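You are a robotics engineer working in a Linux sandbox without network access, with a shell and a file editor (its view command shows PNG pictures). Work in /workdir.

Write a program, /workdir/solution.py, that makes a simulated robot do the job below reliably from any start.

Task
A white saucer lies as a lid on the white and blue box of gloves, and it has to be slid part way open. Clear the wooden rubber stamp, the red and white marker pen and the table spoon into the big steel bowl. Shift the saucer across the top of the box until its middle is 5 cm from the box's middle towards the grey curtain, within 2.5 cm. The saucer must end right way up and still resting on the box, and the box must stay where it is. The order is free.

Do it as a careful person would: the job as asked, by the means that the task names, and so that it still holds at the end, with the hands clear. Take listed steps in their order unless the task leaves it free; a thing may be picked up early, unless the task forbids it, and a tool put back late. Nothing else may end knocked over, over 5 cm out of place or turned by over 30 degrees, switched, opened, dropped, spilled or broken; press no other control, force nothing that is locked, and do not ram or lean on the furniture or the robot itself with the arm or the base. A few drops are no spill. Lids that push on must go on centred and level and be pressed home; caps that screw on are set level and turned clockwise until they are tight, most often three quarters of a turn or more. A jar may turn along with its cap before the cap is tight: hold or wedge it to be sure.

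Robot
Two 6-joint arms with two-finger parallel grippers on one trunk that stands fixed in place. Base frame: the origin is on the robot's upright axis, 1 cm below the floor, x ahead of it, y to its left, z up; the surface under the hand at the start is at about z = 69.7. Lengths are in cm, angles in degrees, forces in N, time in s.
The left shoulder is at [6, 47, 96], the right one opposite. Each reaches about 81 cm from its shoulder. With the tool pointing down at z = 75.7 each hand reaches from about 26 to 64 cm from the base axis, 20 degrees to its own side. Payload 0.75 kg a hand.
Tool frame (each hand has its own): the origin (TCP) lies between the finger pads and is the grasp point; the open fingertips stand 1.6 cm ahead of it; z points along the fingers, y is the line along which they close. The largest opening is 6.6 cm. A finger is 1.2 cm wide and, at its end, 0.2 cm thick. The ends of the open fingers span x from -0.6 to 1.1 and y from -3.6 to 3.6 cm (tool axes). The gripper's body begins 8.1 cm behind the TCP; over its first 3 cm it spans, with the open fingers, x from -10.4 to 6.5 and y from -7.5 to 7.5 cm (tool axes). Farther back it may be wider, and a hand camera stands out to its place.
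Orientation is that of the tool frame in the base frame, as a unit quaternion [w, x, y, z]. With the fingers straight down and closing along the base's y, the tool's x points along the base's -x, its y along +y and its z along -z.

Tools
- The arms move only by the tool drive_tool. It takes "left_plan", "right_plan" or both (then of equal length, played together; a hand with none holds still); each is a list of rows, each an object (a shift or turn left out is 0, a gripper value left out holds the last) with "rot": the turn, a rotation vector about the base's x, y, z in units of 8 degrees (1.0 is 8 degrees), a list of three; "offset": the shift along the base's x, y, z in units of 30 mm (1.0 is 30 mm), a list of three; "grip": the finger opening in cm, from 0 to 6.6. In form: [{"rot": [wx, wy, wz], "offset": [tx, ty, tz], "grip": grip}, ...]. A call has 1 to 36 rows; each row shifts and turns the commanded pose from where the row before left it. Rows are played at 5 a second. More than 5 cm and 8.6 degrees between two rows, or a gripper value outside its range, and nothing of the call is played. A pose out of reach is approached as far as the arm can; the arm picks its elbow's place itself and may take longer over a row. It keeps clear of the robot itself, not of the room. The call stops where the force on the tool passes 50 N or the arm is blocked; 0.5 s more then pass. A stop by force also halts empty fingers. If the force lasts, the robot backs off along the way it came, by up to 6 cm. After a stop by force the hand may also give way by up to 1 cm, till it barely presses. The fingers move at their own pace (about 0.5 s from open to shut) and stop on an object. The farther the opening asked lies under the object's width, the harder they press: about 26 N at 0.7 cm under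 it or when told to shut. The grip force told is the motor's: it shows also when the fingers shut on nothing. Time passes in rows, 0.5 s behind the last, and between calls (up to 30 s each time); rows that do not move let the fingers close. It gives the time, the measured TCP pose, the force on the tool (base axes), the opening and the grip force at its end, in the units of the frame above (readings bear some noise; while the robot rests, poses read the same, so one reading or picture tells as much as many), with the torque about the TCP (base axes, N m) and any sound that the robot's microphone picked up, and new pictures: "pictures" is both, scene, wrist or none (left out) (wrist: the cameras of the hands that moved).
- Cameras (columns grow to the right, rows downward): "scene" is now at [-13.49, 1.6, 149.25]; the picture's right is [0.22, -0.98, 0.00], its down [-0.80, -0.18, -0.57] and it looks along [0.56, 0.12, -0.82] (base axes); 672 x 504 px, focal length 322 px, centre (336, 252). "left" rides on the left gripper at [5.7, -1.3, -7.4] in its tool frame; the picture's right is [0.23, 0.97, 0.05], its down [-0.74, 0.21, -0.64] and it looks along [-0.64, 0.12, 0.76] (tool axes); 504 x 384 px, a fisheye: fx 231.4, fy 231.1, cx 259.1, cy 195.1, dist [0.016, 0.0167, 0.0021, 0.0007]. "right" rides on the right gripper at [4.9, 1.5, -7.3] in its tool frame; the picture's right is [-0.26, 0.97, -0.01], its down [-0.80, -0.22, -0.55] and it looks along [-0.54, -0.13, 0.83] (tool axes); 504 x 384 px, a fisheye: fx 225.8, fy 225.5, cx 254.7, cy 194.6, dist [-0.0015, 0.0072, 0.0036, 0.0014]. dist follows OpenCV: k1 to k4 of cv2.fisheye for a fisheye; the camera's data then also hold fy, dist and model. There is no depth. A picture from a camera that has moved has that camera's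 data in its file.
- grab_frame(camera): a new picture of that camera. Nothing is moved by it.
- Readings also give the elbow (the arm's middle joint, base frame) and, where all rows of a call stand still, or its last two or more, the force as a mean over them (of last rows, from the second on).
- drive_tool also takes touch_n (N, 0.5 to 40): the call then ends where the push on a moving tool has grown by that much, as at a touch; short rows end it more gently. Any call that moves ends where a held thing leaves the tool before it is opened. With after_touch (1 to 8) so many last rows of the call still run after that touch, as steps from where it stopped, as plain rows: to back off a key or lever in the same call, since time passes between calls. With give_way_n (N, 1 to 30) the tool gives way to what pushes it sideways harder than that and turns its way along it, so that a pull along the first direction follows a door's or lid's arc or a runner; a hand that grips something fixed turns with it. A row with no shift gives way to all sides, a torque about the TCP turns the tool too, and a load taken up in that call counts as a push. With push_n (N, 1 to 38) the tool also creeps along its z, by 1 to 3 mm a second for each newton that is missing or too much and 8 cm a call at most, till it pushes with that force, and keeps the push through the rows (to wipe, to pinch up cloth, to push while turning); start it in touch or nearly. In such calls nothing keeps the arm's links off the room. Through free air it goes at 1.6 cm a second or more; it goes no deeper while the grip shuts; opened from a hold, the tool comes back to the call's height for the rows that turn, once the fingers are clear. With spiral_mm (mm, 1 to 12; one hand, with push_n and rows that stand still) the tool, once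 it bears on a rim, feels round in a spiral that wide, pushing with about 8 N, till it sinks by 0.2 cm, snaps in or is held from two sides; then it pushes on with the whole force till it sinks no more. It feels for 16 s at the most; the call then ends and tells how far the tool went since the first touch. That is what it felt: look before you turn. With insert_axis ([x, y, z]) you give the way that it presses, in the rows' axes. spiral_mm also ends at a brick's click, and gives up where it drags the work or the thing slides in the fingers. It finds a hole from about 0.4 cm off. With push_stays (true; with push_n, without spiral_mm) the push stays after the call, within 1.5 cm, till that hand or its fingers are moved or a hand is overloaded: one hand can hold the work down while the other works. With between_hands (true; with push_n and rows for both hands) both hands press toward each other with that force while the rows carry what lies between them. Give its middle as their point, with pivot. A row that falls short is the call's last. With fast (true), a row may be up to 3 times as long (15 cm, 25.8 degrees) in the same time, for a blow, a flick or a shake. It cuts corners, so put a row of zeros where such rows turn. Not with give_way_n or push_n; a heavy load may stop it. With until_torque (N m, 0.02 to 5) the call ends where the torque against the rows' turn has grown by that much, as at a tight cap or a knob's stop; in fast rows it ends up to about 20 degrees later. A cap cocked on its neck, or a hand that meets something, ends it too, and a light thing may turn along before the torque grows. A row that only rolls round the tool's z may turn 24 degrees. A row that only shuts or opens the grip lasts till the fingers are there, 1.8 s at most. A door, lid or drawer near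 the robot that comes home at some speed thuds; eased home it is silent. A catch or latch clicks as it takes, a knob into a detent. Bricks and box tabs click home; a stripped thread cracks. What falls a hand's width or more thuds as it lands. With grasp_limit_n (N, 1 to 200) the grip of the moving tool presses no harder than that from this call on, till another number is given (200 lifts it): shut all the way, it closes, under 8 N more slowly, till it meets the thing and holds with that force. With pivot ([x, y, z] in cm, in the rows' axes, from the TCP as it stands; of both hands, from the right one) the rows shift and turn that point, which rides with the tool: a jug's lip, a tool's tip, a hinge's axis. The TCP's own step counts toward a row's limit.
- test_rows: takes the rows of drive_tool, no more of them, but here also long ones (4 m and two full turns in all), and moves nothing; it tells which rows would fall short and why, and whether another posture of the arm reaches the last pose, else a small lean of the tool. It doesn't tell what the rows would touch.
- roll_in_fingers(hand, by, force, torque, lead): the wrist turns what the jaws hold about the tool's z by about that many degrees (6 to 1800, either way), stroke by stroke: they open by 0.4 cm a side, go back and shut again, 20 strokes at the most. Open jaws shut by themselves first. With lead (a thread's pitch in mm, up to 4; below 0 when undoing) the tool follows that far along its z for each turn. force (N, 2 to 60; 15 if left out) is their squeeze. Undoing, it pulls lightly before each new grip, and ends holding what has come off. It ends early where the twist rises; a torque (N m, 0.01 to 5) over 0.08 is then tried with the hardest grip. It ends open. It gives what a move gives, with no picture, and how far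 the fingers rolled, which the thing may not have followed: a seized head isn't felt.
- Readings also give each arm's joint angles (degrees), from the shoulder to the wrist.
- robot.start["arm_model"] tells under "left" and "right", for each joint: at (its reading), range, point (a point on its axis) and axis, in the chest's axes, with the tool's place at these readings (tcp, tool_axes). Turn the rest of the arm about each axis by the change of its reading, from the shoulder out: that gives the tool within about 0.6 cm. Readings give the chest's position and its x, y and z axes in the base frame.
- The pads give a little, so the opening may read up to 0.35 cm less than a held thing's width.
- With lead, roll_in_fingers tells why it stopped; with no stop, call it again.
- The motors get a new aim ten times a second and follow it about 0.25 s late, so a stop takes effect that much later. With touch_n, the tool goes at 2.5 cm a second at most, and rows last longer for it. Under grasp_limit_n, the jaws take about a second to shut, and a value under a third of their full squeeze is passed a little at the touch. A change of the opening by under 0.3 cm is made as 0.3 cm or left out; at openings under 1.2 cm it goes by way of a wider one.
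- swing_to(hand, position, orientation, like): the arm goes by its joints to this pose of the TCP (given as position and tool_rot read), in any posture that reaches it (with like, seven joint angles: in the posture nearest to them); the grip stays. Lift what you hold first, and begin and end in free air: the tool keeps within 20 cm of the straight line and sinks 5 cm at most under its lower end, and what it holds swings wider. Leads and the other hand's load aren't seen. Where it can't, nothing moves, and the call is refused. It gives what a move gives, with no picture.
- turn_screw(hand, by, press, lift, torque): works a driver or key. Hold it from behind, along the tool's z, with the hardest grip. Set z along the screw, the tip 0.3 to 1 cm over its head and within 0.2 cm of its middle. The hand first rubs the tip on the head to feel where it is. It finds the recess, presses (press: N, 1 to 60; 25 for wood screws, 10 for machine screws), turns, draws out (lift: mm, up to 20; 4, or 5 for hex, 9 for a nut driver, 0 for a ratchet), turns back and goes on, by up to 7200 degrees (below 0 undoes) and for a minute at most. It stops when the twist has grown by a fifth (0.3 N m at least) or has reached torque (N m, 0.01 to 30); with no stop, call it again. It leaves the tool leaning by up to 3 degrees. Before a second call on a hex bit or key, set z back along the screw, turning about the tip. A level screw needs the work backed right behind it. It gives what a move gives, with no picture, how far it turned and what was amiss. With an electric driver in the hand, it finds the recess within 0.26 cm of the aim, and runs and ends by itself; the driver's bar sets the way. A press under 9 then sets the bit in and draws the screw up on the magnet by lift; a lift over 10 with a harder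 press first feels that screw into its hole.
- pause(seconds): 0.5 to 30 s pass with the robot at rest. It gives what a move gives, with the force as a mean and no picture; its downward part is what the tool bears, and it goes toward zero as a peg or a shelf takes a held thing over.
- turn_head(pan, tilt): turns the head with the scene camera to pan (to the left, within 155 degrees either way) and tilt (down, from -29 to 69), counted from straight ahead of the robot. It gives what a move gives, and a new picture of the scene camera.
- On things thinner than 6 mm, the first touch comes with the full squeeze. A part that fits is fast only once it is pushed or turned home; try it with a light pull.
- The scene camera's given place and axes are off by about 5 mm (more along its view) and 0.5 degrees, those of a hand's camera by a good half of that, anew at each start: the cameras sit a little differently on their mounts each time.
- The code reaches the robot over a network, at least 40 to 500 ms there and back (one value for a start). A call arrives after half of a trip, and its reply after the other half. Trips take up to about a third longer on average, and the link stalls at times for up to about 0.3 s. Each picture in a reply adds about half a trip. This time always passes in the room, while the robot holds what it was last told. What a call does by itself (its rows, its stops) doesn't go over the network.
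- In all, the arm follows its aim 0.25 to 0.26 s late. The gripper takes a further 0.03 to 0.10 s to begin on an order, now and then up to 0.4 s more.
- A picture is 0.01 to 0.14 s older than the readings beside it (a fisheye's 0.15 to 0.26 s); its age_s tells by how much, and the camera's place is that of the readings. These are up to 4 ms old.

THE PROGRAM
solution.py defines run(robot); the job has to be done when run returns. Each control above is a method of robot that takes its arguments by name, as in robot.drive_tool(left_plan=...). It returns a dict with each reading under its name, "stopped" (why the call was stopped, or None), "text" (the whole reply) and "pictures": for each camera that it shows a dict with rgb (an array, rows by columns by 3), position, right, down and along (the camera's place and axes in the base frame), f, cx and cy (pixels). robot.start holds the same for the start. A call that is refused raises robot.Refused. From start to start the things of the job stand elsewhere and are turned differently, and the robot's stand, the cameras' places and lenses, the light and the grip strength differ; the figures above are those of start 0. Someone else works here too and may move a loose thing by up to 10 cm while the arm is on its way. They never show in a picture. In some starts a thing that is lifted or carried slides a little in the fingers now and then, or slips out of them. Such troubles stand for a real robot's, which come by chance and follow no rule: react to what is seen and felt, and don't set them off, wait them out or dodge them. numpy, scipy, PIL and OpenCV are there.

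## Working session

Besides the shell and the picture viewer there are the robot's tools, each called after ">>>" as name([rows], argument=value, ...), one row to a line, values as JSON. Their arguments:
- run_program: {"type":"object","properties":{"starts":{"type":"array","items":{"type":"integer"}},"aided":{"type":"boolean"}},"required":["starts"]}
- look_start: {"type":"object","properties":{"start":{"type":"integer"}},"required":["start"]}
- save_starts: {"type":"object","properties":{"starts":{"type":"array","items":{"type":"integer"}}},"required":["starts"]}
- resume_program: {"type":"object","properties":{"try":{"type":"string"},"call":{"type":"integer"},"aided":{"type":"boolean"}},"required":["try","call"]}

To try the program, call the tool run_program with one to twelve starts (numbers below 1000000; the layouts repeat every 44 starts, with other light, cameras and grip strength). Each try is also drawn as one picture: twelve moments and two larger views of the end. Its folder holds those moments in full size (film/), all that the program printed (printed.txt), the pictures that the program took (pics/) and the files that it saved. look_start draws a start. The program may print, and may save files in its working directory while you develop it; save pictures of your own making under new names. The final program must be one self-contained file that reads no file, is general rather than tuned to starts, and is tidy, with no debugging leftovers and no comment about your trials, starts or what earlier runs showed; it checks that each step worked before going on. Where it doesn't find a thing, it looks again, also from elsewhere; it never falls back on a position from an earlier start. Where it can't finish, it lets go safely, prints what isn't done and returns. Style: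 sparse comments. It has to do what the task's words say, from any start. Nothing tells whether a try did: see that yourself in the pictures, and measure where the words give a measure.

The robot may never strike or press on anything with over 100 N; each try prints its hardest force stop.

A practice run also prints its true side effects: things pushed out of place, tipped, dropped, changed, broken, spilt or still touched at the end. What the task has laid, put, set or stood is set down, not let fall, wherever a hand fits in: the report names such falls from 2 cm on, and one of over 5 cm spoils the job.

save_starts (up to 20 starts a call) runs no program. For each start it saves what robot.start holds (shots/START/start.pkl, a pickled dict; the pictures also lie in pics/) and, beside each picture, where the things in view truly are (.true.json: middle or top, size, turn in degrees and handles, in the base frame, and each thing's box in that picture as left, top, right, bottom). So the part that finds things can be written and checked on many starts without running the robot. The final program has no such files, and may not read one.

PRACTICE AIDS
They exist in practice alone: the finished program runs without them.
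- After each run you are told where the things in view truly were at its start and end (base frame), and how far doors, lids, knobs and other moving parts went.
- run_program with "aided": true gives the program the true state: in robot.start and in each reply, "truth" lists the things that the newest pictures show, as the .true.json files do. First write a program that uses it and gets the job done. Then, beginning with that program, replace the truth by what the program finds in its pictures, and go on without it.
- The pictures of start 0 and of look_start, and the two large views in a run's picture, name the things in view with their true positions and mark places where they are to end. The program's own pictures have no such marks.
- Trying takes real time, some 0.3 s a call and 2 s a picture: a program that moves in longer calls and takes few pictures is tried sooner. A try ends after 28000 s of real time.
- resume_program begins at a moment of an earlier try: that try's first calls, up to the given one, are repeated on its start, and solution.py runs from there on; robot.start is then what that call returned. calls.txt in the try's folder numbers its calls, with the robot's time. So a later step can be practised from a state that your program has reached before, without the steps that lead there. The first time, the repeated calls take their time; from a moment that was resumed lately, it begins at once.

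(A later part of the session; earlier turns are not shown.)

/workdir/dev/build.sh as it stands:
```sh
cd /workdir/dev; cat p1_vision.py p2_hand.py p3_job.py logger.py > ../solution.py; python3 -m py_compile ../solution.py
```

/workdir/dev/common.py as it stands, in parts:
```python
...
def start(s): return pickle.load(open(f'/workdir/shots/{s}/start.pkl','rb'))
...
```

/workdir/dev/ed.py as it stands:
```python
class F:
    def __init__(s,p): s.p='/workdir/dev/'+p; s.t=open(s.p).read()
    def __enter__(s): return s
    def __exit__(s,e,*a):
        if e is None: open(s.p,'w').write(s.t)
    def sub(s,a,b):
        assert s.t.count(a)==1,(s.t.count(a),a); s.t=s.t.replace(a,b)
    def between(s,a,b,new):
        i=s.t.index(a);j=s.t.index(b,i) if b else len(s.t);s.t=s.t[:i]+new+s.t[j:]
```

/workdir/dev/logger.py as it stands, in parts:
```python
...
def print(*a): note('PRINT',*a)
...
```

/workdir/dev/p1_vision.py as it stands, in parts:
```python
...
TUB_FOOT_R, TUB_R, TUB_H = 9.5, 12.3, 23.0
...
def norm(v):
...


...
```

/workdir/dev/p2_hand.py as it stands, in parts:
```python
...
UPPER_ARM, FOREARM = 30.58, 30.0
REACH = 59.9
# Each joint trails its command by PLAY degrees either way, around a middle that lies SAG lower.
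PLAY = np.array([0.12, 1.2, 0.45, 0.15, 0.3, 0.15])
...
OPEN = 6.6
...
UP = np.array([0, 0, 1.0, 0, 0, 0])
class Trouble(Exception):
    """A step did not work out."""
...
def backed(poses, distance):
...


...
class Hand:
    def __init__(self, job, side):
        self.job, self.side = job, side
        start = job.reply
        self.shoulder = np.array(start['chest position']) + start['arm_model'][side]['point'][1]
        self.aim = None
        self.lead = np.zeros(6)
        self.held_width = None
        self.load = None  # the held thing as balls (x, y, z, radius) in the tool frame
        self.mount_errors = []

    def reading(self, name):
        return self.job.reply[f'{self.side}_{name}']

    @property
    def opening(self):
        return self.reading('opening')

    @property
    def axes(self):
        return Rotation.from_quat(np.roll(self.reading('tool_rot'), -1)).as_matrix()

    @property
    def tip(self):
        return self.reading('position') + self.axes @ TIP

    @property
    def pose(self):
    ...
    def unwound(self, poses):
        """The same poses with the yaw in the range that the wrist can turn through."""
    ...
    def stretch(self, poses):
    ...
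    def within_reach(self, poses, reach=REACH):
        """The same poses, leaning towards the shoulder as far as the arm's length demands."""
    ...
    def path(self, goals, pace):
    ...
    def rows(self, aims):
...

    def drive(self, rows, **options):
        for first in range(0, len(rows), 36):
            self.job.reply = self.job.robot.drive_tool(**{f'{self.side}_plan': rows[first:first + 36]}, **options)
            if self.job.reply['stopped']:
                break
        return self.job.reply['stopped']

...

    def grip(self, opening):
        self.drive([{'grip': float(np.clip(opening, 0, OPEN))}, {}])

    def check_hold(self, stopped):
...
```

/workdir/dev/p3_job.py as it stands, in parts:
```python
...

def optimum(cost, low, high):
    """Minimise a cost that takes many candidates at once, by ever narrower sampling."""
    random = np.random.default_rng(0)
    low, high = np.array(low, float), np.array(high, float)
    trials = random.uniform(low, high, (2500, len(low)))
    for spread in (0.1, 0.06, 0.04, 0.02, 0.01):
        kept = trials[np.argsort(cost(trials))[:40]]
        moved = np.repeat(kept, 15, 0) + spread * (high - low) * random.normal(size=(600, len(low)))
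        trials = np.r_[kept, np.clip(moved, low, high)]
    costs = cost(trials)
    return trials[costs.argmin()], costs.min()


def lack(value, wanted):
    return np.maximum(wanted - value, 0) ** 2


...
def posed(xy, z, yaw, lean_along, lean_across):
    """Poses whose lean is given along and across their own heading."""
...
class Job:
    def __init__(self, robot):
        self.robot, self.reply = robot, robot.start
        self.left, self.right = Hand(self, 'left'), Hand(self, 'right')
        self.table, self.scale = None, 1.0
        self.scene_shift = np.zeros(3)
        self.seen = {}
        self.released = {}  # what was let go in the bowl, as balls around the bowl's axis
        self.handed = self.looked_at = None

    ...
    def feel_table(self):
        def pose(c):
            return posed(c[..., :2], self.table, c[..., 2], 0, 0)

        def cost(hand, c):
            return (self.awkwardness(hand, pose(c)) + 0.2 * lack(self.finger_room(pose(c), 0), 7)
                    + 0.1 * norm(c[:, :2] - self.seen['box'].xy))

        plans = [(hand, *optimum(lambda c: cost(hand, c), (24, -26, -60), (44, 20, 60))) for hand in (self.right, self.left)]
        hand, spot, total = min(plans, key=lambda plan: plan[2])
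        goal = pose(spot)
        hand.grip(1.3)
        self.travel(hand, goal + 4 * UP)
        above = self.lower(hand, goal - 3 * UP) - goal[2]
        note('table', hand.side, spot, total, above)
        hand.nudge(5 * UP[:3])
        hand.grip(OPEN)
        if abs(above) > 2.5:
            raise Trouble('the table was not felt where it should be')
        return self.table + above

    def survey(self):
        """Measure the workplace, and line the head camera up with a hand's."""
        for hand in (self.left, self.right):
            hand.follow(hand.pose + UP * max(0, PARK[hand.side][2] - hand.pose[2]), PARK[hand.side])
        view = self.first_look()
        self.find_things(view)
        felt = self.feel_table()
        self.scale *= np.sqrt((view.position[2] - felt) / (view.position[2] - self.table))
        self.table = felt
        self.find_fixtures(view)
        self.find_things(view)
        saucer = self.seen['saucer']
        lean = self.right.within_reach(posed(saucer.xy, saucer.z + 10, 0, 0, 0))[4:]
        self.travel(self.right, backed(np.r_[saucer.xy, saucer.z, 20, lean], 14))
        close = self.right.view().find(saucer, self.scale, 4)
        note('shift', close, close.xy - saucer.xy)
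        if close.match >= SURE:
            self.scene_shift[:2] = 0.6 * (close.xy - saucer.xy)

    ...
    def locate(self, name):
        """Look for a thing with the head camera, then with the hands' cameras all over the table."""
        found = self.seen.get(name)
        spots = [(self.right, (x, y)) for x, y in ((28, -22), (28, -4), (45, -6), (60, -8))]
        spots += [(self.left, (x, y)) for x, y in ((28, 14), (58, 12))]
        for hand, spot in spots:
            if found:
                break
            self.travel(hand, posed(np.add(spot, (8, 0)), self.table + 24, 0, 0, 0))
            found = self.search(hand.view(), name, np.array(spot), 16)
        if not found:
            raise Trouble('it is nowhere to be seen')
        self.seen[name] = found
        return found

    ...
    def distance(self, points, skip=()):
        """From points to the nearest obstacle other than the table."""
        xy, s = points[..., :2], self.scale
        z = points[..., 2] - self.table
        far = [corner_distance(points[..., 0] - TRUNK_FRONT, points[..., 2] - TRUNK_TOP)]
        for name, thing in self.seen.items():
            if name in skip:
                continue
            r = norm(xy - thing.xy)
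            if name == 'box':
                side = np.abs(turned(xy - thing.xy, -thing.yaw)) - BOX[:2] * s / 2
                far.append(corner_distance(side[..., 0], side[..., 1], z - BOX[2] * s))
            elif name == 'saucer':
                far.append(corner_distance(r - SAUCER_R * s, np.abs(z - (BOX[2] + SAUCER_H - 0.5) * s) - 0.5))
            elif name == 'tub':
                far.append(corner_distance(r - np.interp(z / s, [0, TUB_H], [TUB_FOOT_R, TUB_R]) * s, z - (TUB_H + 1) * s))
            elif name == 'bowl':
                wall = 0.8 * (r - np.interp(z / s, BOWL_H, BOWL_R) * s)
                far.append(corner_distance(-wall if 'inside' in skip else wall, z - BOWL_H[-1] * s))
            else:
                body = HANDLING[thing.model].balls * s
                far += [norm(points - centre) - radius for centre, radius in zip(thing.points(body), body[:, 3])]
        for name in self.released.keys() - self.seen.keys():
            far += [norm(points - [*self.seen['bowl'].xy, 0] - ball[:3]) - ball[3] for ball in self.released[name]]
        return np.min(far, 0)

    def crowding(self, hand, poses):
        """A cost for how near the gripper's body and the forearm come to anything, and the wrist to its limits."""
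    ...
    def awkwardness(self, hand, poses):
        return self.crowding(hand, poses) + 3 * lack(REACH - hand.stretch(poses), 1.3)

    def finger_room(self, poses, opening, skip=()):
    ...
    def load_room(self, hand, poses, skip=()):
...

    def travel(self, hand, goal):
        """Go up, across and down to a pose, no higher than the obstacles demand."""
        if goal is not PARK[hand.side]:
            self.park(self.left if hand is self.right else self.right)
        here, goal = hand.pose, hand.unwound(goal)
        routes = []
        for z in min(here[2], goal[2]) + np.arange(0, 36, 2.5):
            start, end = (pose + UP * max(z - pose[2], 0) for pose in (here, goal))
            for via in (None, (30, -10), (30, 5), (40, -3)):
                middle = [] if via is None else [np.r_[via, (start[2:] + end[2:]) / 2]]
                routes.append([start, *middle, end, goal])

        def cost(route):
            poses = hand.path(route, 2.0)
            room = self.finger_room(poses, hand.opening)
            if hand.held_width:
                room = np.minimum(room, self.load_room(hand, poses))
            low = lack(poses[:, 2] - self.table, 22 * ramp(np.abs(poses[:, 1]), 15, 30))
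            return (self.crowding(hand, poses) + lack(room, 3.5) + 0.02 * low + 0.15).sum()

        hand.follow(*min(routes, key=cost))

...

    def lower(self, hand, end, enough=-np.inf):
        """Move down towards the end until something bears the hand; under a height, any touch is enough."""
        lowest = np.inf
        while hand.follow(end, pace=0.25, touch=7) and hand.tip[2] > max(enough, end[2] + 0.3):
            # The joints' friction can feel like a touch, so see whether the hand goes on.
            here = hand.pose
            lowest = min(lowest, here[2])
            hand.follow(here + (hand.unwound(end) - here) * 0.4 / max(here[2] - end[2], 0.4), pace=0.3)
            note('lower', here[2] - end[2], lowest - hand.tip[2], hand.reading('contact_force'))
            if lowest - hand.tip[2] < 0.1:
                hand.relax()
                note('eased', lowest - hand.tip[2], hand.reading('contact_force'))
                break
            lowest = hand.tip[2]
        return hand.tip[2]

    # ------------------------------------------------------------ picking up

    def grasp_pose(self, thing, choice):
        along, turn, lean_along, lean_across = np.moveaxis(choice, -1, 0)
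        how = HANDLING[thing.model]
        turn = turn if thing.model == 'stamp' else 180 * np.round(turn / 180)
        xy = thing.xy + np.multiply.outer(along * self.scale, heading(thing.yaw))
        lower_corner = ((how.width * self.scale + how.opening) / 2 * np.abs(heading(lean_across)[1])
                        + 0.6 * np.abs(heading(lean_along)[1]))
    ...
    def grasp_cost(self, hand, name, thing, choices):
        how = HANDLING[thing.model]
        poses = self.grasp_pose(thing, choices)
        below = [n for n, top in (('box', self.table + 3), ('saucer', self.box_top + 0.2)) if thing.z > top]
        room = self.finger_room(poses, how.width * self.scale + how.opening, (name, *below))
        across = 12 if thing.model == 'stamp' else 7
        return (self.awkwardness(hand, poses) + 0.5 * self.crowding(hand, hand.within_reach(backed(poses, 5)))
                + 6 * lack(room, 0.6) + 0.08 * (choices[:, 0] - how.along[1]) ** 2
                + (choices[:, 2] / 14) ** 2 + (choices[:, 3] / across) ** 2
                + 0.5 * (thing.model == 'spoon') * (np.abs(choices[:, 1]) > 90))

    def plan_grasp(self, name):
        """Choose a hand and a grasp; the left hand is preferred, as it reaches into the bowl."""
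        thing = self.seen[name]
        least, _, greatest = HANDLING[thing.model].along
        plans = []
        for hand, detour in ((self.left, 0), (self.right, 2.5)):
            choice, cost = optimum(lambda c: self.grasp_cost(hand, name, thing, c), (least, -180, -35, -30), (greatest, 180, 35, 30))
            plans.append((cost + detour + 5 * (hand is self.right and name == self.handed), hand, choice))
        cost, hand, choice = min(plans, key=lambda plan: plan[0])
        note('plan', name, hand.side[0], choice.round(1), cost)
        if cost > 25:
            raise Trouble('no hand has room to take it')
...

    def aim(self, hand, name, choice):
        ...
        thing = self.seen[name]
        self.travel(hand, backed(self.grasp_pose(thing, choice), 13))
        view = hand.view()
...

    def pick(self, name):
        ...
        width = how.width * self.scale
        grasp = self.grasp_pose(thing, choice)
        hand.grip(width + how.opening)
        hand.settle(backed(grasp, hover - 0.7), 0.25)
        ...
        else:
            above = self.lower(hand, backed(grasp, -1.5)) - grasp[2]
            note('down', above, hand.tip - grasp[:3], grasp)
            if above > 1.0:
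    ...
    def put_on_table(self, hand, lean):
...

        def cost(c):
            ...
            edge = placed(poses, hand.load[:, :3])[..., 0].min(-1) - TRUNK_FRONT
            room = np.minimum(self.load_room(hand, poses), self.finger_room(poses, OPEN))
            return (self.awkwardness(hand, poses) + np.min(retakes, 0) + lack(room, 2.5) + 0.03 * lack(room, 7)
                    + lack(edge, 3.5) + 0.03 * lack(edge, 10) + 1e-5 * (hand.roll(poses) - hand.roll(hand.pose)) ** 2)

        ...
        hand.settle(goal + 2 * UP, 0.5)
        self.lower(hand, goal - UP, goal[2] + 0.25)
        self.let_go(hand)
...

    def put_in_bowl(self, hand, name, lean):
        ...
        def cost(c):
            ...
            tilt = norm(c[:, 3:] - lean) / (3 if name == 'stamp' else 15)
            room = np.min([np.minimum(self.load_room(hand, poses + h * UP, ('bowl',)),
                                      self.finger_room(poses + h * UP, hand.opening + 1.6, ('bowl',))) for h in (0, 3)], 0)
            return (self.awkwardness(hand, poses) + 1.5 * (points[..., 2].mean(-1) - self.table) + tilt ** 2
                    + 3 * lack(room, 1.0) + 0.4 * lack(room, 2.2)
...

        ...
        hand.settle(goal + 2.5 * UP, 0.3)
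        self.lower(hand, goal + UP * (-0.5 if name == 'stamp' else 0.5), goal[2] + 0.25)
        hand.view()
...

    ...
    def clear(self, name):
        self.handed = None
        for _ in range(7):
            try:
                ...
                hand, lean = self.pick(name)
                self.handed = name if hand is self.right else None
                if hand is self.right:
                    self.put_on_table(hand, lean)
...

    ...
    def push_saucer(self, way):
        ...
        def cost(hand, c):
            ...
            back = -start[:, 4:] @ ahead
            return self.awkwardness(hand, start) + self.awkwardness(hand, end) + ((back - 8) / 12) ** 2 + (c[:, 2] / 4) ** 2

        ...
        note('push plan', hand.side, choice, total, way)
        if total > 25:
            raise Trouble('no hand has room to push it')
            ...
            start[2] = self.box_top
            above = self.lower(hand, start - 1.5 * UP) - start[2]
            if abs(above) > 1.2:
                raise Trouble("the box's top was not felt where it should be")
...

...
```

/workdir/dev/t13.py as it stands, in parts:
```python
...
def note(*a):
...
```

```bash
cd /workdir/dev; python3 tl.py 012_start15 67 76 m | cut -c1-130; grep survey ../runs/012_start15/notes.txt | tail -1; python3 - <<'E'
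import pickle,numpy as np
L=pickle.load(open('/workdir/runs/012_start15/log.pkl','rb'));n=0;o=None
for name,k,r in L:
    if name=='note':continue
    if name!='start':n+=1
    s=[t['centre'] for t in r.get('truth',[]) if 'cracker' in t['name']]
    if s:
        v=min(s,key=lambda c:c[0])
        if o is None or np.abs(np.subtract(v,o)).max()>.3: print(n,v,r.get('right_position'),r.get('right_elbow'),r.get('right_joint angles')) if n<100 else 0;o=v
    if n in (70,72): print(r['text'][-500:])
E
```

```text
67 plan marker r [ -3.6  48.4 -13.5  18.7] 13.19
68   mv r 26 [ 32.3  27.2 -15.1] -> [59.31, -15.05, 93.68] F [21.2, 12.5, 8.9] o 6.6 
68 moved [ 0.59  0.23 -0.86  0.15 -0.23  2.48]
69 far <marker 62.6,-8.2 z80.4 y88 s0.87 m0.87>
70   mv r 7 [ 1.5  1.9 -7.9] -> [60.53, -11.18, 94.21] F [-27.8, -9.0, 33.3] o 6.6 
70 PRINT marker: the arm does not get there
71   mv r 3 [-0.2 -0.2  3.1] -> [60.16, -11.81, 94.1] F [-22.6, -7.7, 19.7] o 6.6 
71 moved [-0.43 -0.66 -2.14 -0.08  2.16  1.17]
72   mv r 27 [-33.8 -30.4  14.5] -> [27.07, -43.64, 104.4] F [11.2, 1.1, 4.4] o 6.6 
72 PRINT marker: the arm does not get there
73 plan marker r [ -3.4  54.1 -14.2  18.8] 13.14
74   mv r 26 [32.2 28.6 -9.1] -> [58.95, -15.37, 94.27] F [12.7, 6.8, 4.3] o 6.6 
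74 moved [ 0.24 -0.1  -0.23 -0.19 -0.02  1.39]
75 far <marker 62.4,-8.3 z80.4 y89 s0.85 m0.85>
76   mv r 8 [ 1.8  2.2 -8.3] -> [60.4, -13.24, 86.49] F [-19.3, -10.3, 1.0] o 6.6 
76 moved [ 0.07  0.01 -0.38 -0.24  0.48  0.21]
14 survey 1.10 73.48 <box 56.1,-8.1 z73.5 y-5 s0.77 m0.77> <saucer 56.2,-8.1 z80.4 y0 s0.84 m0.84> <bowl 46.9,17.6 z73.5 y0 s0.91 m0.83> <tub 57.4,-37.3 z73.5 y0 s0.83 m0.83>
0 [44.9, -36.0, 90.8] [31.03, -17.06, 108.72] [12.01, -39.79, 125.1] [50.1, 6.7, 0.0, 76.4, 0.0, 97.5, 50.0]
5 [46.0, -33.2, 78.8] [34.39, -5.69, 79.69] [19.91, -27.3, 114.8] [54.9, 40.9, 0.0, 79.4, 1.8, 59.4, 114.2]
15 [46.5, -29.9, 87.2] [53.11, -10.8, 95.3] [25.12, -32.4, 114.91] [37.5, 40.7, 0.0, 49.9, 0.2, 73.9, 17.4]
17 [44.9, -36.0, 90.8] [26.9, -41.98, 110.29] [-2.41, -49.0, 125.41] [13.6, -27.5, 0.0, 108.2, -0.2, 98.0, 13.4]
19 [46.5, -29.9, 87.2] [53.03, -10.83, 99.38] [25.9, -31.2, 113.11] [38.4, 44.8, 0.0, 34.1, -2.5, 88.0, -144.0]
28 [47.4, -29.3, 93.1] [53.94, -8.57, 87.41] [27.2, -29.71, 109.71] [39.3, 52.3, 0.0, 43.0, -2.0, 72.6, -144.0]
30 [46.5, -29.9, 87.2] [53.75, -8.64, 91.71] [27.1, -29.69, 109.8] [39.3, 52.0, 0.0, 35.1, -1.7, 81.4, -144.1]
32 [46.0, -33.2, 78.8] [31.26, -4.81, 85.56] [15.49, -30.69, 120.09] [59.9, 26.8, 0.0, 93.4, -2.6, 47.1, -142.6]
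39 [44.9, -36.0, 90.8] [27.18, -40.07, 108.58] [-1.79, -49.51, 125.49] [18.0, -26.8, 0.0, 110.8, 0.1, 94.1, 6.4]
68 [47.3, -29.2, 93.1] [59.31, -15.05, 93.68] [26.92, -33.79, 114.01] [32.3, 42.8, 0.0, 50.7, -4.8, 64.7, -47.6]
70 [48.6, -26.9, 94.0] [60.53, -11.18, 94.21] [27.09, -33.31, 113.4] [33.1, 44.2, 0.0, 49.5, 0.9, 55.9, -56.3]
ition: [60.53, -11.18, 94.21]
right_tool_rot: [0.259, -0.677, 0.688, -0.046]
right_contact_force: [-27.8, -9.0, 33.3]
right_torque: [-2.87, 1.61, -0.87]
right_opening: 6.6
right_finger_force: 0.0
right_joint angles: [33.1, 44.2, 0.0, 49.5, 0.9, 55.9, -56.3]
right_elbow: [27.09, -33.31, 113.4]
right joints allow a turn about the tool's z of: [230.0, -110.0]
chest position: [-0.08, 0.03, 96.0]
chest axes: [[1.0, 0.0, 0.0008], [0.0, 1.0, -0.0005], [-0.0008, 0.0005, 1.0]]
head pan, tilt: [0.0, 55.0]
71 [48.4, -27.4, 93.9] [60.16, -11.81, 94.1] [27.2, -33.4, 113.3] [32.7, 44.4, 0.0, 48.6, 1.2, 59.0, -56.7]
72 [42.4, -35.9, 90.3] [27.07, -43.64, 104.4] [-1.99, -47.72, 125.5] [4.9, -26.5, 0.0, 118.8, 4.4, 89.6, 5.8]
0, 125.31]
right_position: [27.07, -43.64, 104.4]
right_tool_rot: [-0.02, 0.009, 0.999, 0.037]
right_contact_force: [11.2, 1.1, 4.4]
right_torque: [0.11, -0.3, -0.02]
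right_opening: 6.6
right_finger_force: 0.1
right_joint angles: [4.9, -26.5, 0.0, 118.8, 4.4, 89.6, 5.8]
right_elbow: [-1.99, -47.72, 125.5]
right joints allow a turn about the tool's z of: [170.0, -180.0]
chest position: [0.01, -0.01, 96.01]
chest axes: [[1.0, 0.0, 0.0], [0.0, 1.0, 0.0], [0.0, 0.0, 1.0]]
head pan, tilt: [0.0, 55.0]
74 [45.0, -30.6, 92.9] [58.95, -15.37, 94.27] [26.4, -34.39, 114.99] [31.7, 40.5, 0.0, 54.0, -3.0, 62.7, -48.3]
76 [49.8, -31.4, 93.2] [60.4, -13.24, 86.49] [28.9, -33.09, 110.7] [31.2, 50.0, 0.0, 51.3, 2.3, 55.8, -58.4]
79 [47.2, -29.3, 78.8] [59.8, -12.67, 85.83] [28.71, -32.7, 110.71] [32.3, 50.0, 0.0, 52.4, 1.1, 54.9, -55.4]
80 [49.8, -31.4, 93.2] [60.09, -12.59, 86.04] [28.71, -32.7, 110.71] [32.3, 50.0, 0.0, 52.2, 0.8, 54.2, -54.9]
81 [47.2, -29.3, 78.8] [60.69, -12.08, 84.88] [29.19, -32.31, 109.39] [32.3, 52.8, 0.0, 49.1, 1.0, 54.4, -55.3]
91 [49.8, -31.4, 93.2] [61.48, -11.82, 86.85] [29.59, -32.0, 108.41] [32.3, 54.9, 0.0, 41.1, 0.3, 60.8, -54.7]
93 [43.5, -34.2, 78.8] [33.15, -3.77, 81.07] [15.78, -28.82, 118.6] [61.7, 31.1, 0.0, 98.9, -20.5, 29.6, -12.2]
98 [42.4, -35.9, 90.3] [31.11, -5.18, 80.92] [14.91, -29.7, 119.6] [62.9, 28.2, 0.0, 104.5, -21.2, 27.4, -10.0]
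```

```bash
cd /workdir/dev; python3 tl.py 012_start13 84 98 m | grep -v " moved" | cut -c1-130; grep -E "search <spoon" ../runs/012_start13/notes.txt | cut -c1-150 | sed -n 4,5p; echo; python3 tl.py 012_start19 108 112 m | grep -v " moved"| cut -c1-130;  python3 tl.py 012_start19 158 163 m | grep -v " moved"| cut -c1-130; python3 t14.py 012_start19 109 112;  python3 t14.py 012_start19 159 162
```

```text
84   mv r 2 [0 0 0] -> [47.78, -18.58, 77.45] F [11.2, 7.7, 2.3] o 1.51 
84 grip 1.51 24.80 [ 0.18  0.05 -0.19]
85   mv r 6 [0.2 0.1 6.3] -> [47.66, -18.71, 82.11] F [-1.1, -1.4, -8.3] o 1.51 
85       TRUE marker [47.6, -20.1, 81.2] yaw 82.0 tilt 3 [80.2, 82.1]
85 lifted 1.51
86 relay [ 27.17  -6.06  69.67 -32.44  -0.84  -5.48] 5.27
87   mv r 29 [-21.1  12.   -8.4] -> [27.25, -6.22, 76.17] F [-0.2, -0.5, 5.2] o 1.52 
87       TRUE marker [26.6, -6.4, 75.0] yaw -31.0 tilt 3 [73.8, 76.1]
87       TRUE spoon [31.3, -13.9, 78.9] yaw 101.0 tilt 54 [70.9, 87.0]
88   mv r 4 [ 0.3 -0.2 -2.9] -> [27.52, -6.42, 73.21] F [2.0, 4.7, 4.9] o 1.52 
88       TRUE marker [26.9, -6.6, 72.0] yaw -31.0 tilt 4 [70.8, 73.3]
88       TRUE spoon [31.0, -10.0, 72.9] yaw 165.0 tilt 34 [67.9, 77.9]
89   mv r 1 [0.2 0.6 0.4] -> [27.58, -6.24, 73.28] F [-6.3, -11.0, 3.3] o 1.52 
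89       TRUE spoon [31.0, -9.9, 72.8] yaw 164.0 tilt 30 [68.0, 77.5]
90   mv r 12 [-0.1  0.1 -3. ] -> [27.59, -6.15, 72.21] F [0.1, 1.2, -0.8] o 1.52 T
90       TRUE marker [26.9, -6.3, 71.0] yaw -30.0 tilt 4 [69.9, 72.2]
90       TRUE spoon [31.2, -9.8, 72.0] yaw 165.0 tilt 52 [68.0, 76.1]
91   mv r 3 [-0.2 -0.  -1.2] -> [27.46, -6.14, 72.1] F [-4.7, -9.4, 12.2] o 1.52 
91 lower 1.96 0.11 [-4.7, -9.4, 12.2]
92   mv r 1 [ 0.1 -0.1 -0. ] -> [27.47, -6.11, 72.09] F [-4.3, -6.7, 12.2] o 1.52 
93   mv r 8 [ 0.  -0.3 -1.9] -> [27.61, -6.01, 71.79] F [-1.0, -1.6, 0.3] o 1.52 T
93       TRUE marker [27.0, -6.2, 70.7] yaw -30.0 tilt 8 [69.1, 72.2]
93       TRUE spoon [31.5, -9.8, 71.0] yaw 165.0 tilt 50 [68.3, 73.6]
94   mv r 3 [-0.5 -0.7 -1.5] -> [27.48, -6.12, 71.75] F [-1.9, -5.9, 15.0] o 1.52 
94 lower 1.54 0.04 [-1.9, -5.9, 15.0]
95   mv r 1 [0.4 0.6 1.5] -> [27.42, -6.22, 71.76] F [2.5, 2.8, -1.2] o 1.52 
95 eased 0.03 [2.5, 2.8, -1.2]
96   mv r 5 [0 0 0] -> [27.27, -6.33, 71.78] F [-1.4, -0.6, -1.1] o 3.11 
96       TRUE marker [26.5, -6.7, 70.1] yaw -24.0 tilt 18 [69.0, 71.3]
96       TRUE spoon [31.4, -10.5, 70.3] yaw 169.0 tilt 30 [68.6, 72.0]
97   mv r 8 [-0.  -0.8  6.7] -> [27.22, -6.88, 77.51] F [6.0, 12.4, -8.9] o 3.11 
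97       TRUE spoon [31.3, -10.7, 70.2] yaw 170.0 tilt 17 [68.7, 71.6]
98   mv r 2 [0 0 0] -> [27.19, -6.98, 77.52] F [6.8, 13.9, -8.1] o 6.6 
40 search <spoon 60.6,-34.0 z69.5 y160 s0.58 m0.57> <spoon 30.1,-18.2 z75.9 y84 s0.83 m0.82> <spoon 37.3,-15.6 z77.2 y15 s0.29 m0.28>
72 search <spoon 42.6,-13.3 z69.5 y170 s0.61 m0.60> <spoon 30.1,-18.1 z75.9 y84 s0.83 m0.81> <spoon 36.4,-20.1 z77.2 y-21 s0.30 m0.29>

108   mv l 2 [-0.6  0.1 -0.3] -> [29.43, -6.3, 71.06] F [-2.4, 6.0, 3.6] o 2.88 
109   mv l 1 [ 0.1 -0.2  0. ] -> [29.5, -6.49, 70.9] F [1.0, -1.7, 2.8] o 2.88 
110   mv l 15 [ 0.  -0.2 -3.5] -> [29.44, -6.34, 70.22] F [9.2, -19.8, -4.5] o 2.88 T
111   mv l 3 [-0.1  0.1 -1.4] -> [29.53, -6.49, 70.23] F [-6.2, 14.1, 6.8] o 2.88 
111 lower 2.70 -0.01 [-6.2, 14.1, 6.8]
112   mv l 1 [ 0.2 -0.3  1.4] -> [29.54, -6.54, 70.24] F [7.2, -16.4, -4.9] o 2.88 
112 eased -0.02 [7.2, -16.4, -4.9]
112 down 1.22 [ 0.13 -0.15  1.22] [ 29.28  -6.2   67.41 -54.    -1.5    1.34]
112 PRINT marker: the fingers met something on the way down
158   mv l 3 [-0.3  0.3 -2.4] -> [38.97, -2.29, 77.24] F [3.1, -6.3, 4.6] o 2.18 
159   mv l 1 [ 0.2 -0.4  0.5] -> [39.06, -2.35, 77.18] F [-16.0, 24.9, 2.7] o 2.18 
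160   mv l 14 [-0.  -0.2 -3.5] -> [38.99, -2.2, 76.2] F [10.1, -15.7, -2.4] o 2.18 T
161   mv l 3 [-0.2 -0.1 -1.4] -> [39.03, -2.36, 76.22] F [-3.9, 5.5, 5.2] o 2.18 
161 lower 2.41 -0.02 [-3.9, 5.5, 5.2]
162   mv l 1 [ 0.2 -0.1  1.4] -> [39.01, -2.34, 76.23] F [5.7, -8.0, -2.2] o 2.18 
162 eased -0.03 [5.7, -8.0, -2.2]
162 down 0.95 [ 0.04 -0.02  0.95] [ 39.07  -2.09  73.68 -97.    -2.15   2.19]
163   mv l 2 [0 0 0] -> [38.94, -2.23, 76.28] F [-6.9, 11.9, -2.3] o 0.0 
163 grip 0.00 23.10 [-0.04  0.11  1.  ]
163 PRINT spoon: the fingers closed on nothing
109 l [-66.58  77.82  34.51] cmd [-0.    0.01 -0.    0.   -0.6 ] got [ 0.04  0.23 -0.14 -0.15 -0.65] dt1.0 1
110 l [-66.54  78.05  34.37] cmd [-0.01  4.86 -2.81 -0.05 -2.24] got [-0.01  0.72 -0.1   0.04 -0.3 ] dt1.4 15
111 l [-66.55  78.77  34.27] cmd [-0.13  1.78 -0.82  0.16 -0.5 ] got [ 0.03  0.18 -0.38 -0.04 -0.12] dt1.3 3
112 l [-66.51  78.94  33.89] cmd [ 0.16 -1.48  0.21 -0.2   0.49] got [-0.04  0.05 -0.12  0.08 -0.02] dt1.0 1
159 l [-56.36  72.83  32.26] cmd [-0.12  0.06 -1.    0.31  0.04] got [-0.01  0.15 -0.17  0.16 -0.19] dt1.0 1
160 l [-56.38  72.98  32.09] cmd [-0.17  3.89 -1.    0.16 -2.73] got [ 0.01  1.05 -0.2   0.04 -0.27] dt1.6 14
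161 l [-56.36  74.03  31.89] cmd [-0.13  1.65 -0.57 -0.16 -0.67] got [-0.04 -0.17  0.33 -0.04 -0.74] dt1.3 3
162 l [-56.4   73.86  32.22] cmd [ 0.09 -1.7   0.65  0.12  0.05] got [-0.    0.03 -0.08 -0.02  0.17] dt0.9 1
```

```bash
cd /workdir/dev; python3 tl.py 012_start12 108 125 m | grep -v " moved" | cut -c1-130 | grep -vE "^11[1-9] "; python3 tl.py 012_start12 195 215 m | grep -v " moved" | cut -c1-130| grep -vE "^(19[89]|20[0-6]) "; python3 - <<'E'
import pickle,numpy as np
L=pickle.load(open('/workdir/runs/012_start12/log.pkl','rb'));n=0;o=None
for name,k,r in L:
    if name=='note':continue
    if name!='start':n+=1
    if n in (122,123,124,125,209,212,213,214,215): print(n,r['left_finger_force'],[(t['centre'],t['yaw'],t['tilt']) for t in r['truth'] if t['name']==('marker pen' if n<200 else 'spoon')])
E
```

```text
108 far <marker 26.7,-3.4 z68.2 y-56 s0.96 m0.96>
109   mv l 9 [-0.6 -0.2 -8.4] -> [28.9, -6.68, 73.33] F [3.8, -6.5, 4.5] o 6.53 
110 near <marker 26.7,-3.3 z68.2 y-56 s0.82 m0.95> [28.71 -6.36 71.75]
120   mv l 3 [-0.1  0.2 -1.4] -> [28.88, -6.45, 70.95] F [4.3, -11.4, 1.4] o 2.84 
120 lower 3.18 0.51 [4.3, -11.4, 1.4]
121   mv l 1 [-0.1 -0.  -0. ] -> [28.84, -6.42, 70.81] F [4.8, -11.7, 1.2] o 2.84 
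122   mv l 11 [-0.1  0.1 -2.7] -> [28.72, -5.97, 69.75] F [2.0, -6.2, 1.0] o 2.84 
122 down -0.03 [-0.09  0.41 -0.03] [ 28.62  -6.08  68.19 -56.     0.85  -2.12]
123   mv l 2 [0 0 0] -> [28.79, -6.12, 70.02] F [1.5, -3.1, 2.3] o 1.65 
123 grip 1.65 33.40 [-0.02  0.26  0.24]
124   mv l 6 [ 0.  -0.1  7. ] -> [28.56, -5.87, 74.87] F [-4.2, 9.2, 0.4] o 0.0 T
124       TRUE marker [27.2, -2.7, 68.7] yaw -58.0 tilt 36 [67.4, 69.9]
124 STOP stopped in row 6 (left hand): the held thing left the tool; the commanded pose is now the measured one
124 PRINT marker: it slipped out of the fingers
125   mv l 10 [-0.1  0.2 14. ] -> [28.53, -5.73, 86.95] F [0.0, -1.6, -8.0] o 0.0 
195 far <spoon 30.7,-6.5 z68.2 y26 s0.66 m0.65>
196   mv l 8 [-0.7 -1.3 -7.9] -> [28.21, -8.08, 73.57] F [-11.1, 30.1, 5.3] o 6.57 
197 near <spoon 30.7,-6.5 z68.2 y26 s0.71 m0.70> [27.92 -8.22 71.97]
207   mv l 3 [-0.1  0.4 -1.4] -> [27.66, -7.24, 70.68] F [-9.6, 25.5, 4.9] o 2.18 
207 lower 3.14 0.73 [-9.6, 25.5, 4.9]
208   mv l 1 [ 0.1  0.  -0. ] -> [27.66, -7.24, 70.68] F [-4.3, 9.2, 1.7] o 2.18 
209   mv l 10 [ 0.1 -0.6 -2.4] -> [27.66, -7.26, 70.75] F [1.5, -3.8, -0.6] o 2.18 T
210   mv l 3 [-0.1  0.3 -1.4] -> [27.52, -6.82, 69.96] F [3.8, -12.7, 0.7] o 2.18 
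210       TRUE spoon [31.1, -5.5, 68.6] yaw 24.0 tilt 17 [67.2, 70.0]
210 lower 2.48 0.72 [3.8, -12.7, 0.7]
211   mv l 1 [0. 0. 0.] -> [27.52, -6.81, 69.96] F [4.1, -12.3, 0.6] o 2.18 
212   mv l 9 [ 0.4 -1.  -1.7] -> [27.52, -6.75, 69.6] F [-0.6, 1.8, 2.4] o 2.18 
212 down -0.17 [-0.42  1.07 -0.17] [27.65 -7.93 68.17 26.    0.89 -0.38]
213   mv l 2 [0 0 0] -> [27.54, -6.8, 69.58] F [8.6, -21.5, 2.4] o 0.86 
213       TRUE spoon [30.9, -5.0, 68.6] yaw 24.0 tilt 13 [67.4, 69.9]
213 grip 0.86 33.60 [-0.4   1.02 -0.19]
214   mv l 6 [ 0.2 -0.3  7. ] -> [27.56, -6.65, 74.6] F [-3.9, 5.7, 0.5] o 0.0 T
214       TRUE spoon [30.0, -4.6, 68.6] yaw 27.0 tilt 14 [67.3, 69.9]
214 STOP stopped in row 6 (left hand): the held thing left the tool; the commanded pose is now the measured one
214 PRINT spoon: it slipped out of the fingers
215   mv l 10 [-0.   0.2 14.2] -> [27.5, -6.52, 86.98] F [-0.4, 2.2, -7.9] o 0.0 
122 0.2 [([27.0, -2.5, 68.7], -57.0, 18)]
123 33.4 [([27.1, -2.6, 68.9], -57.0, 18)]
124 25.6 [([27.2, -2.7, 68.7], -58.0, 36)]
125 25.3 [([27.2, -2.7, 68.7], -58.0, 36)]
209 0.0 [([31.1, -5.6, 68.6], 25.0, 0)]
212 0.0 [([31.1, -5.5, 68.6], 23.0, 17)]
213 33.6 [([30.9, -5.0, 68.6], 24.0, 13)]
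214 26.1 [([30.0, -4.6, 68.6], 27.0, 14)]
215 25.4 [([30.0, -4.6, 68.6], 27.0, 14)]
```

```bash
cd /workdir/dev; python3 - <<'E'
from ed import F
with F('p2_hand.py') as f:
    f.sub("REACH = 59.9","REACH = 59.1")
    f.sub("        self.aim = None\n","")
    f.between('    def drive(self','    def grip(self','''    def aims(self, goals, pace):
        """Joint commands for a path, which take up each joint's play as it reverses."""
        joints = self.joints(self.path(goals, pace))
        aims = [joints[0] + self.lead]
        for here, there in zip(joints, joints[1:]):
            last, self.lead = self.lead, np.clip(self.lead + 8 / pace * (there - here), -PLAY, PLAY)
            if np.abs(self.lead - last).max() > 1.5:
                aims.append(here + self.lead)
            aims.append(there + self.lead)
        return np.array(aims)

    def drive(self, rows):
        for first in range(0, len(rows), 36):
            self.job.reply = self.job.robot.drive_tool(**{f'{self.side}_plan': rows[first:first + 36]})
            stopped = self.job.reply['stopped']
            if stopped:
                self.lead = np.zeros(6)
            self.check_hold(stopped)
            if stopped:
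                raise Trouble('the arm was stopped')

    def follow(self, *goals, pace=2.5):
        self.drive(self.rows(self.aims(goals, pace)))
        note('moved', self.pose - self.unwound(goals[-1]))
        if norm(self.tip - goals[-1][:3]) > 4 or (self.tip[2] - goals[-1][2] > 0.8 and self.push > 18):
            self.relax(self.joints(self.within_reach(goals[-1:]))[0] + self.lead)
            raise Trouble('something is in the way')

    def nudge(self, shift, pace=2.5):
        self.follow(self.pose + np.r_[shift, 0, 0, 0], pace=pace)

    def relax(self, aim):
        """Take a press off: bring the command back to where the hand has got."""
        self.lead = np.zeros(6)
        self.drive(self.rows(np.r_[[aim], self.joints(self.pose[None])]))

    def settle(self, goal, within=0.15):
        for _ in range(4):
            self.follow(goal, pace=1.2)
            if norm((goal[:3] - self.tip) * [1, 1, 0.4]) < within:
                break

    def lower(self, end):
        """Step down towards the end; tell whether something came to bear the hand."""
        aims, pushes, stalls = self.aims([end], 0.35), [max(self.push, 5)], 0
        for step in zip(aims, aims[1:]):
            height = self.tip[2]
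            self.drive(self.rows(np.array(step)))
            stalls = stalls + 1 if height - self.tip[2] < 0.12 else 0
            note('step', height - self.tip[2], self.push)
            if stalls == 3 or (stalls and self.push > np.median(pushes) + 6):
                break
            pushes.append(self.push)
        if stalls:
            self.relax(step[1])
        return stalls > 0

''')
    f.sub('''    @property
    def axes(self):''','''    @property
    def push(self):
        return self.reading('contact_force')[2]

    @property
    def axes(self):''')
with F('p3_job.py') as f:
    f.between('    def lower(self','    # ------------------------------------------------------------ picking up','''    def headroom(self, hand, poses):
        return sum(self.crowding(hand, hand.within_reach(poses + rise * UP)) for rise in (5, 10))

    def approach(self, hand, pose, target):
        """Travel to about a pose, to where there is room to go on to a target."""
        def cost(shifts):
            poses = pose + np.pad(shifts, ((0, 0), (0, 3)))
            onward = sum(self.crowding(hand, hand.within_reach(poses + k * (target - poses))) for k in (0, 0.4))
            return onward + self.headroom(hand, poses) + 0.1 * norm(shifts) ** 2

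        shift, _ = optimum(cost, (-5, -5, -2), (5, 5, 2), 400)
        note('approach', shift)
        self.travel(hand, pose + np.r_[shift, 0, 0, 0])

''')
    f.between('def optimum(','def lack(','''def optimum(cost, low, high, count=2400):
    """Minimise a cost that takes many candidates at once, by ever narrower sampling."""
    random = np.random.default_rng(0)
    low, high = np.array(low, float), np.array(high, float)
    trials = random.uniform(low, high, (count, len(low)))
    for spread in (0.1, 0.06, 0.04, 0.02, 0.01):
        kept = trials[np.argsort(cost(trials))[:count // 60]]
        moved = random.normal(np.repeat(kept, 15, 0), spread * (high - low))
        trials = np.r_[kept, np.clip(moved, low, high)]
    costs = cost(trials)
    return trials[costs.argmin()], costs.min()


''')
    f.between("        self.travel(hand, goal + 4 * UP)","    def survey","""        self.travel(hand, goal + 3 * UP)
        felt, height = hand.lower(goal - 4 * UP), hand.tip[2]
        note('table', hand.side, spot, total, height - self.table)
        hand.nudge(5 * UP[:3])
        hand.grip(OPEN)
        if not felt or height - self.table > 2.4:
            raise Trouble('the table was not felt where it should be')
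        return height

""")
    f.sub("""            above = self.lower(hand, backed(grasp, -1.5)) - grasp[2]
""","""            hand.lower(backed(grasp, -2))
            above = hand.tip[2] - grasp[2]
""")
    f.sub("self.lower(hand, goal - UP, goal[2] + 0.25)","hand.lower(goal - 1.5 * UP)")
    f.sub("self.lower(hand, goal + UP * (-0.5 if name == 'stamp' else 0.5), goal[2] + 0.25)","hand.lower(goal + UP * (-1 if name == 'stamp' else 0.3))")
    f.sub("""            above = self.lower(hand, start - 1.5 * UP) - start[2]
            if abs(above) > 1.2:""","""            felt, above = hand.lower(start - 2.3 * UP), hand.tip[2] - start[2]
            if not felt or above > 1.3:""")
    f.sub("[TUB_FOOT_R, TUB_R]) * s, z - (TUB_H + 1) * s))","[TUB_FOOT_R, TUB_R]) * s, z - TUB_H * s) - 1.5)")
    f.sub("3 * lack(REACH - hand.stretch(poses), 1.3)","3 * lack(REACH - hand.stretch(poses), 1.0)")
    f.sub("0.5 * self.crowding(hand, hand.within_reach(backed(poses, 5)))","0.3 * self.headroom(hand, poses)")
    f.sub("        self.travel(hand, backed(self.grasp_pose(thing, choice), 13))","        grasp = self.grasp_pose(thing, choice)\n        self.approach(hand, backed(grasp, 13), grasp)")
    f.sub("""        self.travel(self.right, backed(np.r_[saucer.xy, saucer.z, 20, lean], 14))""","""        over = backed(np.r_[saucer.xy, saucer.z, 20, lean], 14)
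        self.approach(self.right, over, over)""")
    f.sub("            room = np.minimum(self.load_room(hand, poses), self.finger_room(poses, OPEN))\n",
          "            room = self.descent_room(hand, poses, OPEN)\n")
    f.between("            room = np.min([np.minimum(self.load_room(hand, poses + h * UP","            return (self.awkwardness(hand, poses) + 1.5","            room = self.descent_room(hand, poses, hand.opening + 1.6, ('bowl',))\n")
    f.sub("    def travel(self","""    def descent_room(self, hand, poses, opening, skip=()):
        rooms = [self.load_room(hand, poses + rise * UP, skip) for rise in (0, 3, 6.5)]
        return np.min(rooms + [self.finger_room(poses, opening, skip)], 0)

    def travel(self""")
    f.sub("plans.append((cost + detour + 5 * (hand is self.right and name == self.handed), hand, choice))\n        cost, hand, choice = min(plans, key=lambda plan: plan[0])",
          "plans.append((cost + detour + self.reluctance[hand], cost, hand, choice))\n        _, cost, hand, choice = min(plans, key=lambda plan: plan[0])\n        self.reluctance[hand] += 5 if hand is self.right else 1")
    f.sub("if cost > 25:","if cost > 40:")
    f.sub("self.handed = self.looked_at = None","self.reluctance = {}  # grows with each try of a hand at a thing\n        self.looked_at = None")
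    f.sub("        self.handed = None\n        for _ in range(7)","        self.reluctance = {self.left: 0, self.right: 0}\n        for _ in range(7)")
    f.sub("                self.handed = name if hand is self.right else None\n","")
    f.sub("                self.handed = None\n","")
    f.sub("return self.awkwardness(hand, start) + self.awkwardness(hand, end) + ((back - 8) / 12) ** 2 + (c[:, 2] / 4) ** 2",
          "return (self.awkwardness(hand, start) + self.awkwardness(hand, end) + 0.3 * self.headroom(hand, end)\n                    + ((back - 8) / 12) ** 2 + (c[:, 2] / 4) ** 2)")
    f.sub("        if total > 25:","        if total > 40:")
    f.sub("            self.travel(hand, posed(np.add(spot, (8, 0)), self.table + 24, 0, 0, 0))","            over = posed(np.add(spot, (8, 0)), self.table + 24, 0, 0, 0)\n            self.approach(hand, over, over)")
E
sh build.sh; grep -n "touch\|self.lower" p2_hand.py p3_job.py
```

```text
(no output)
```

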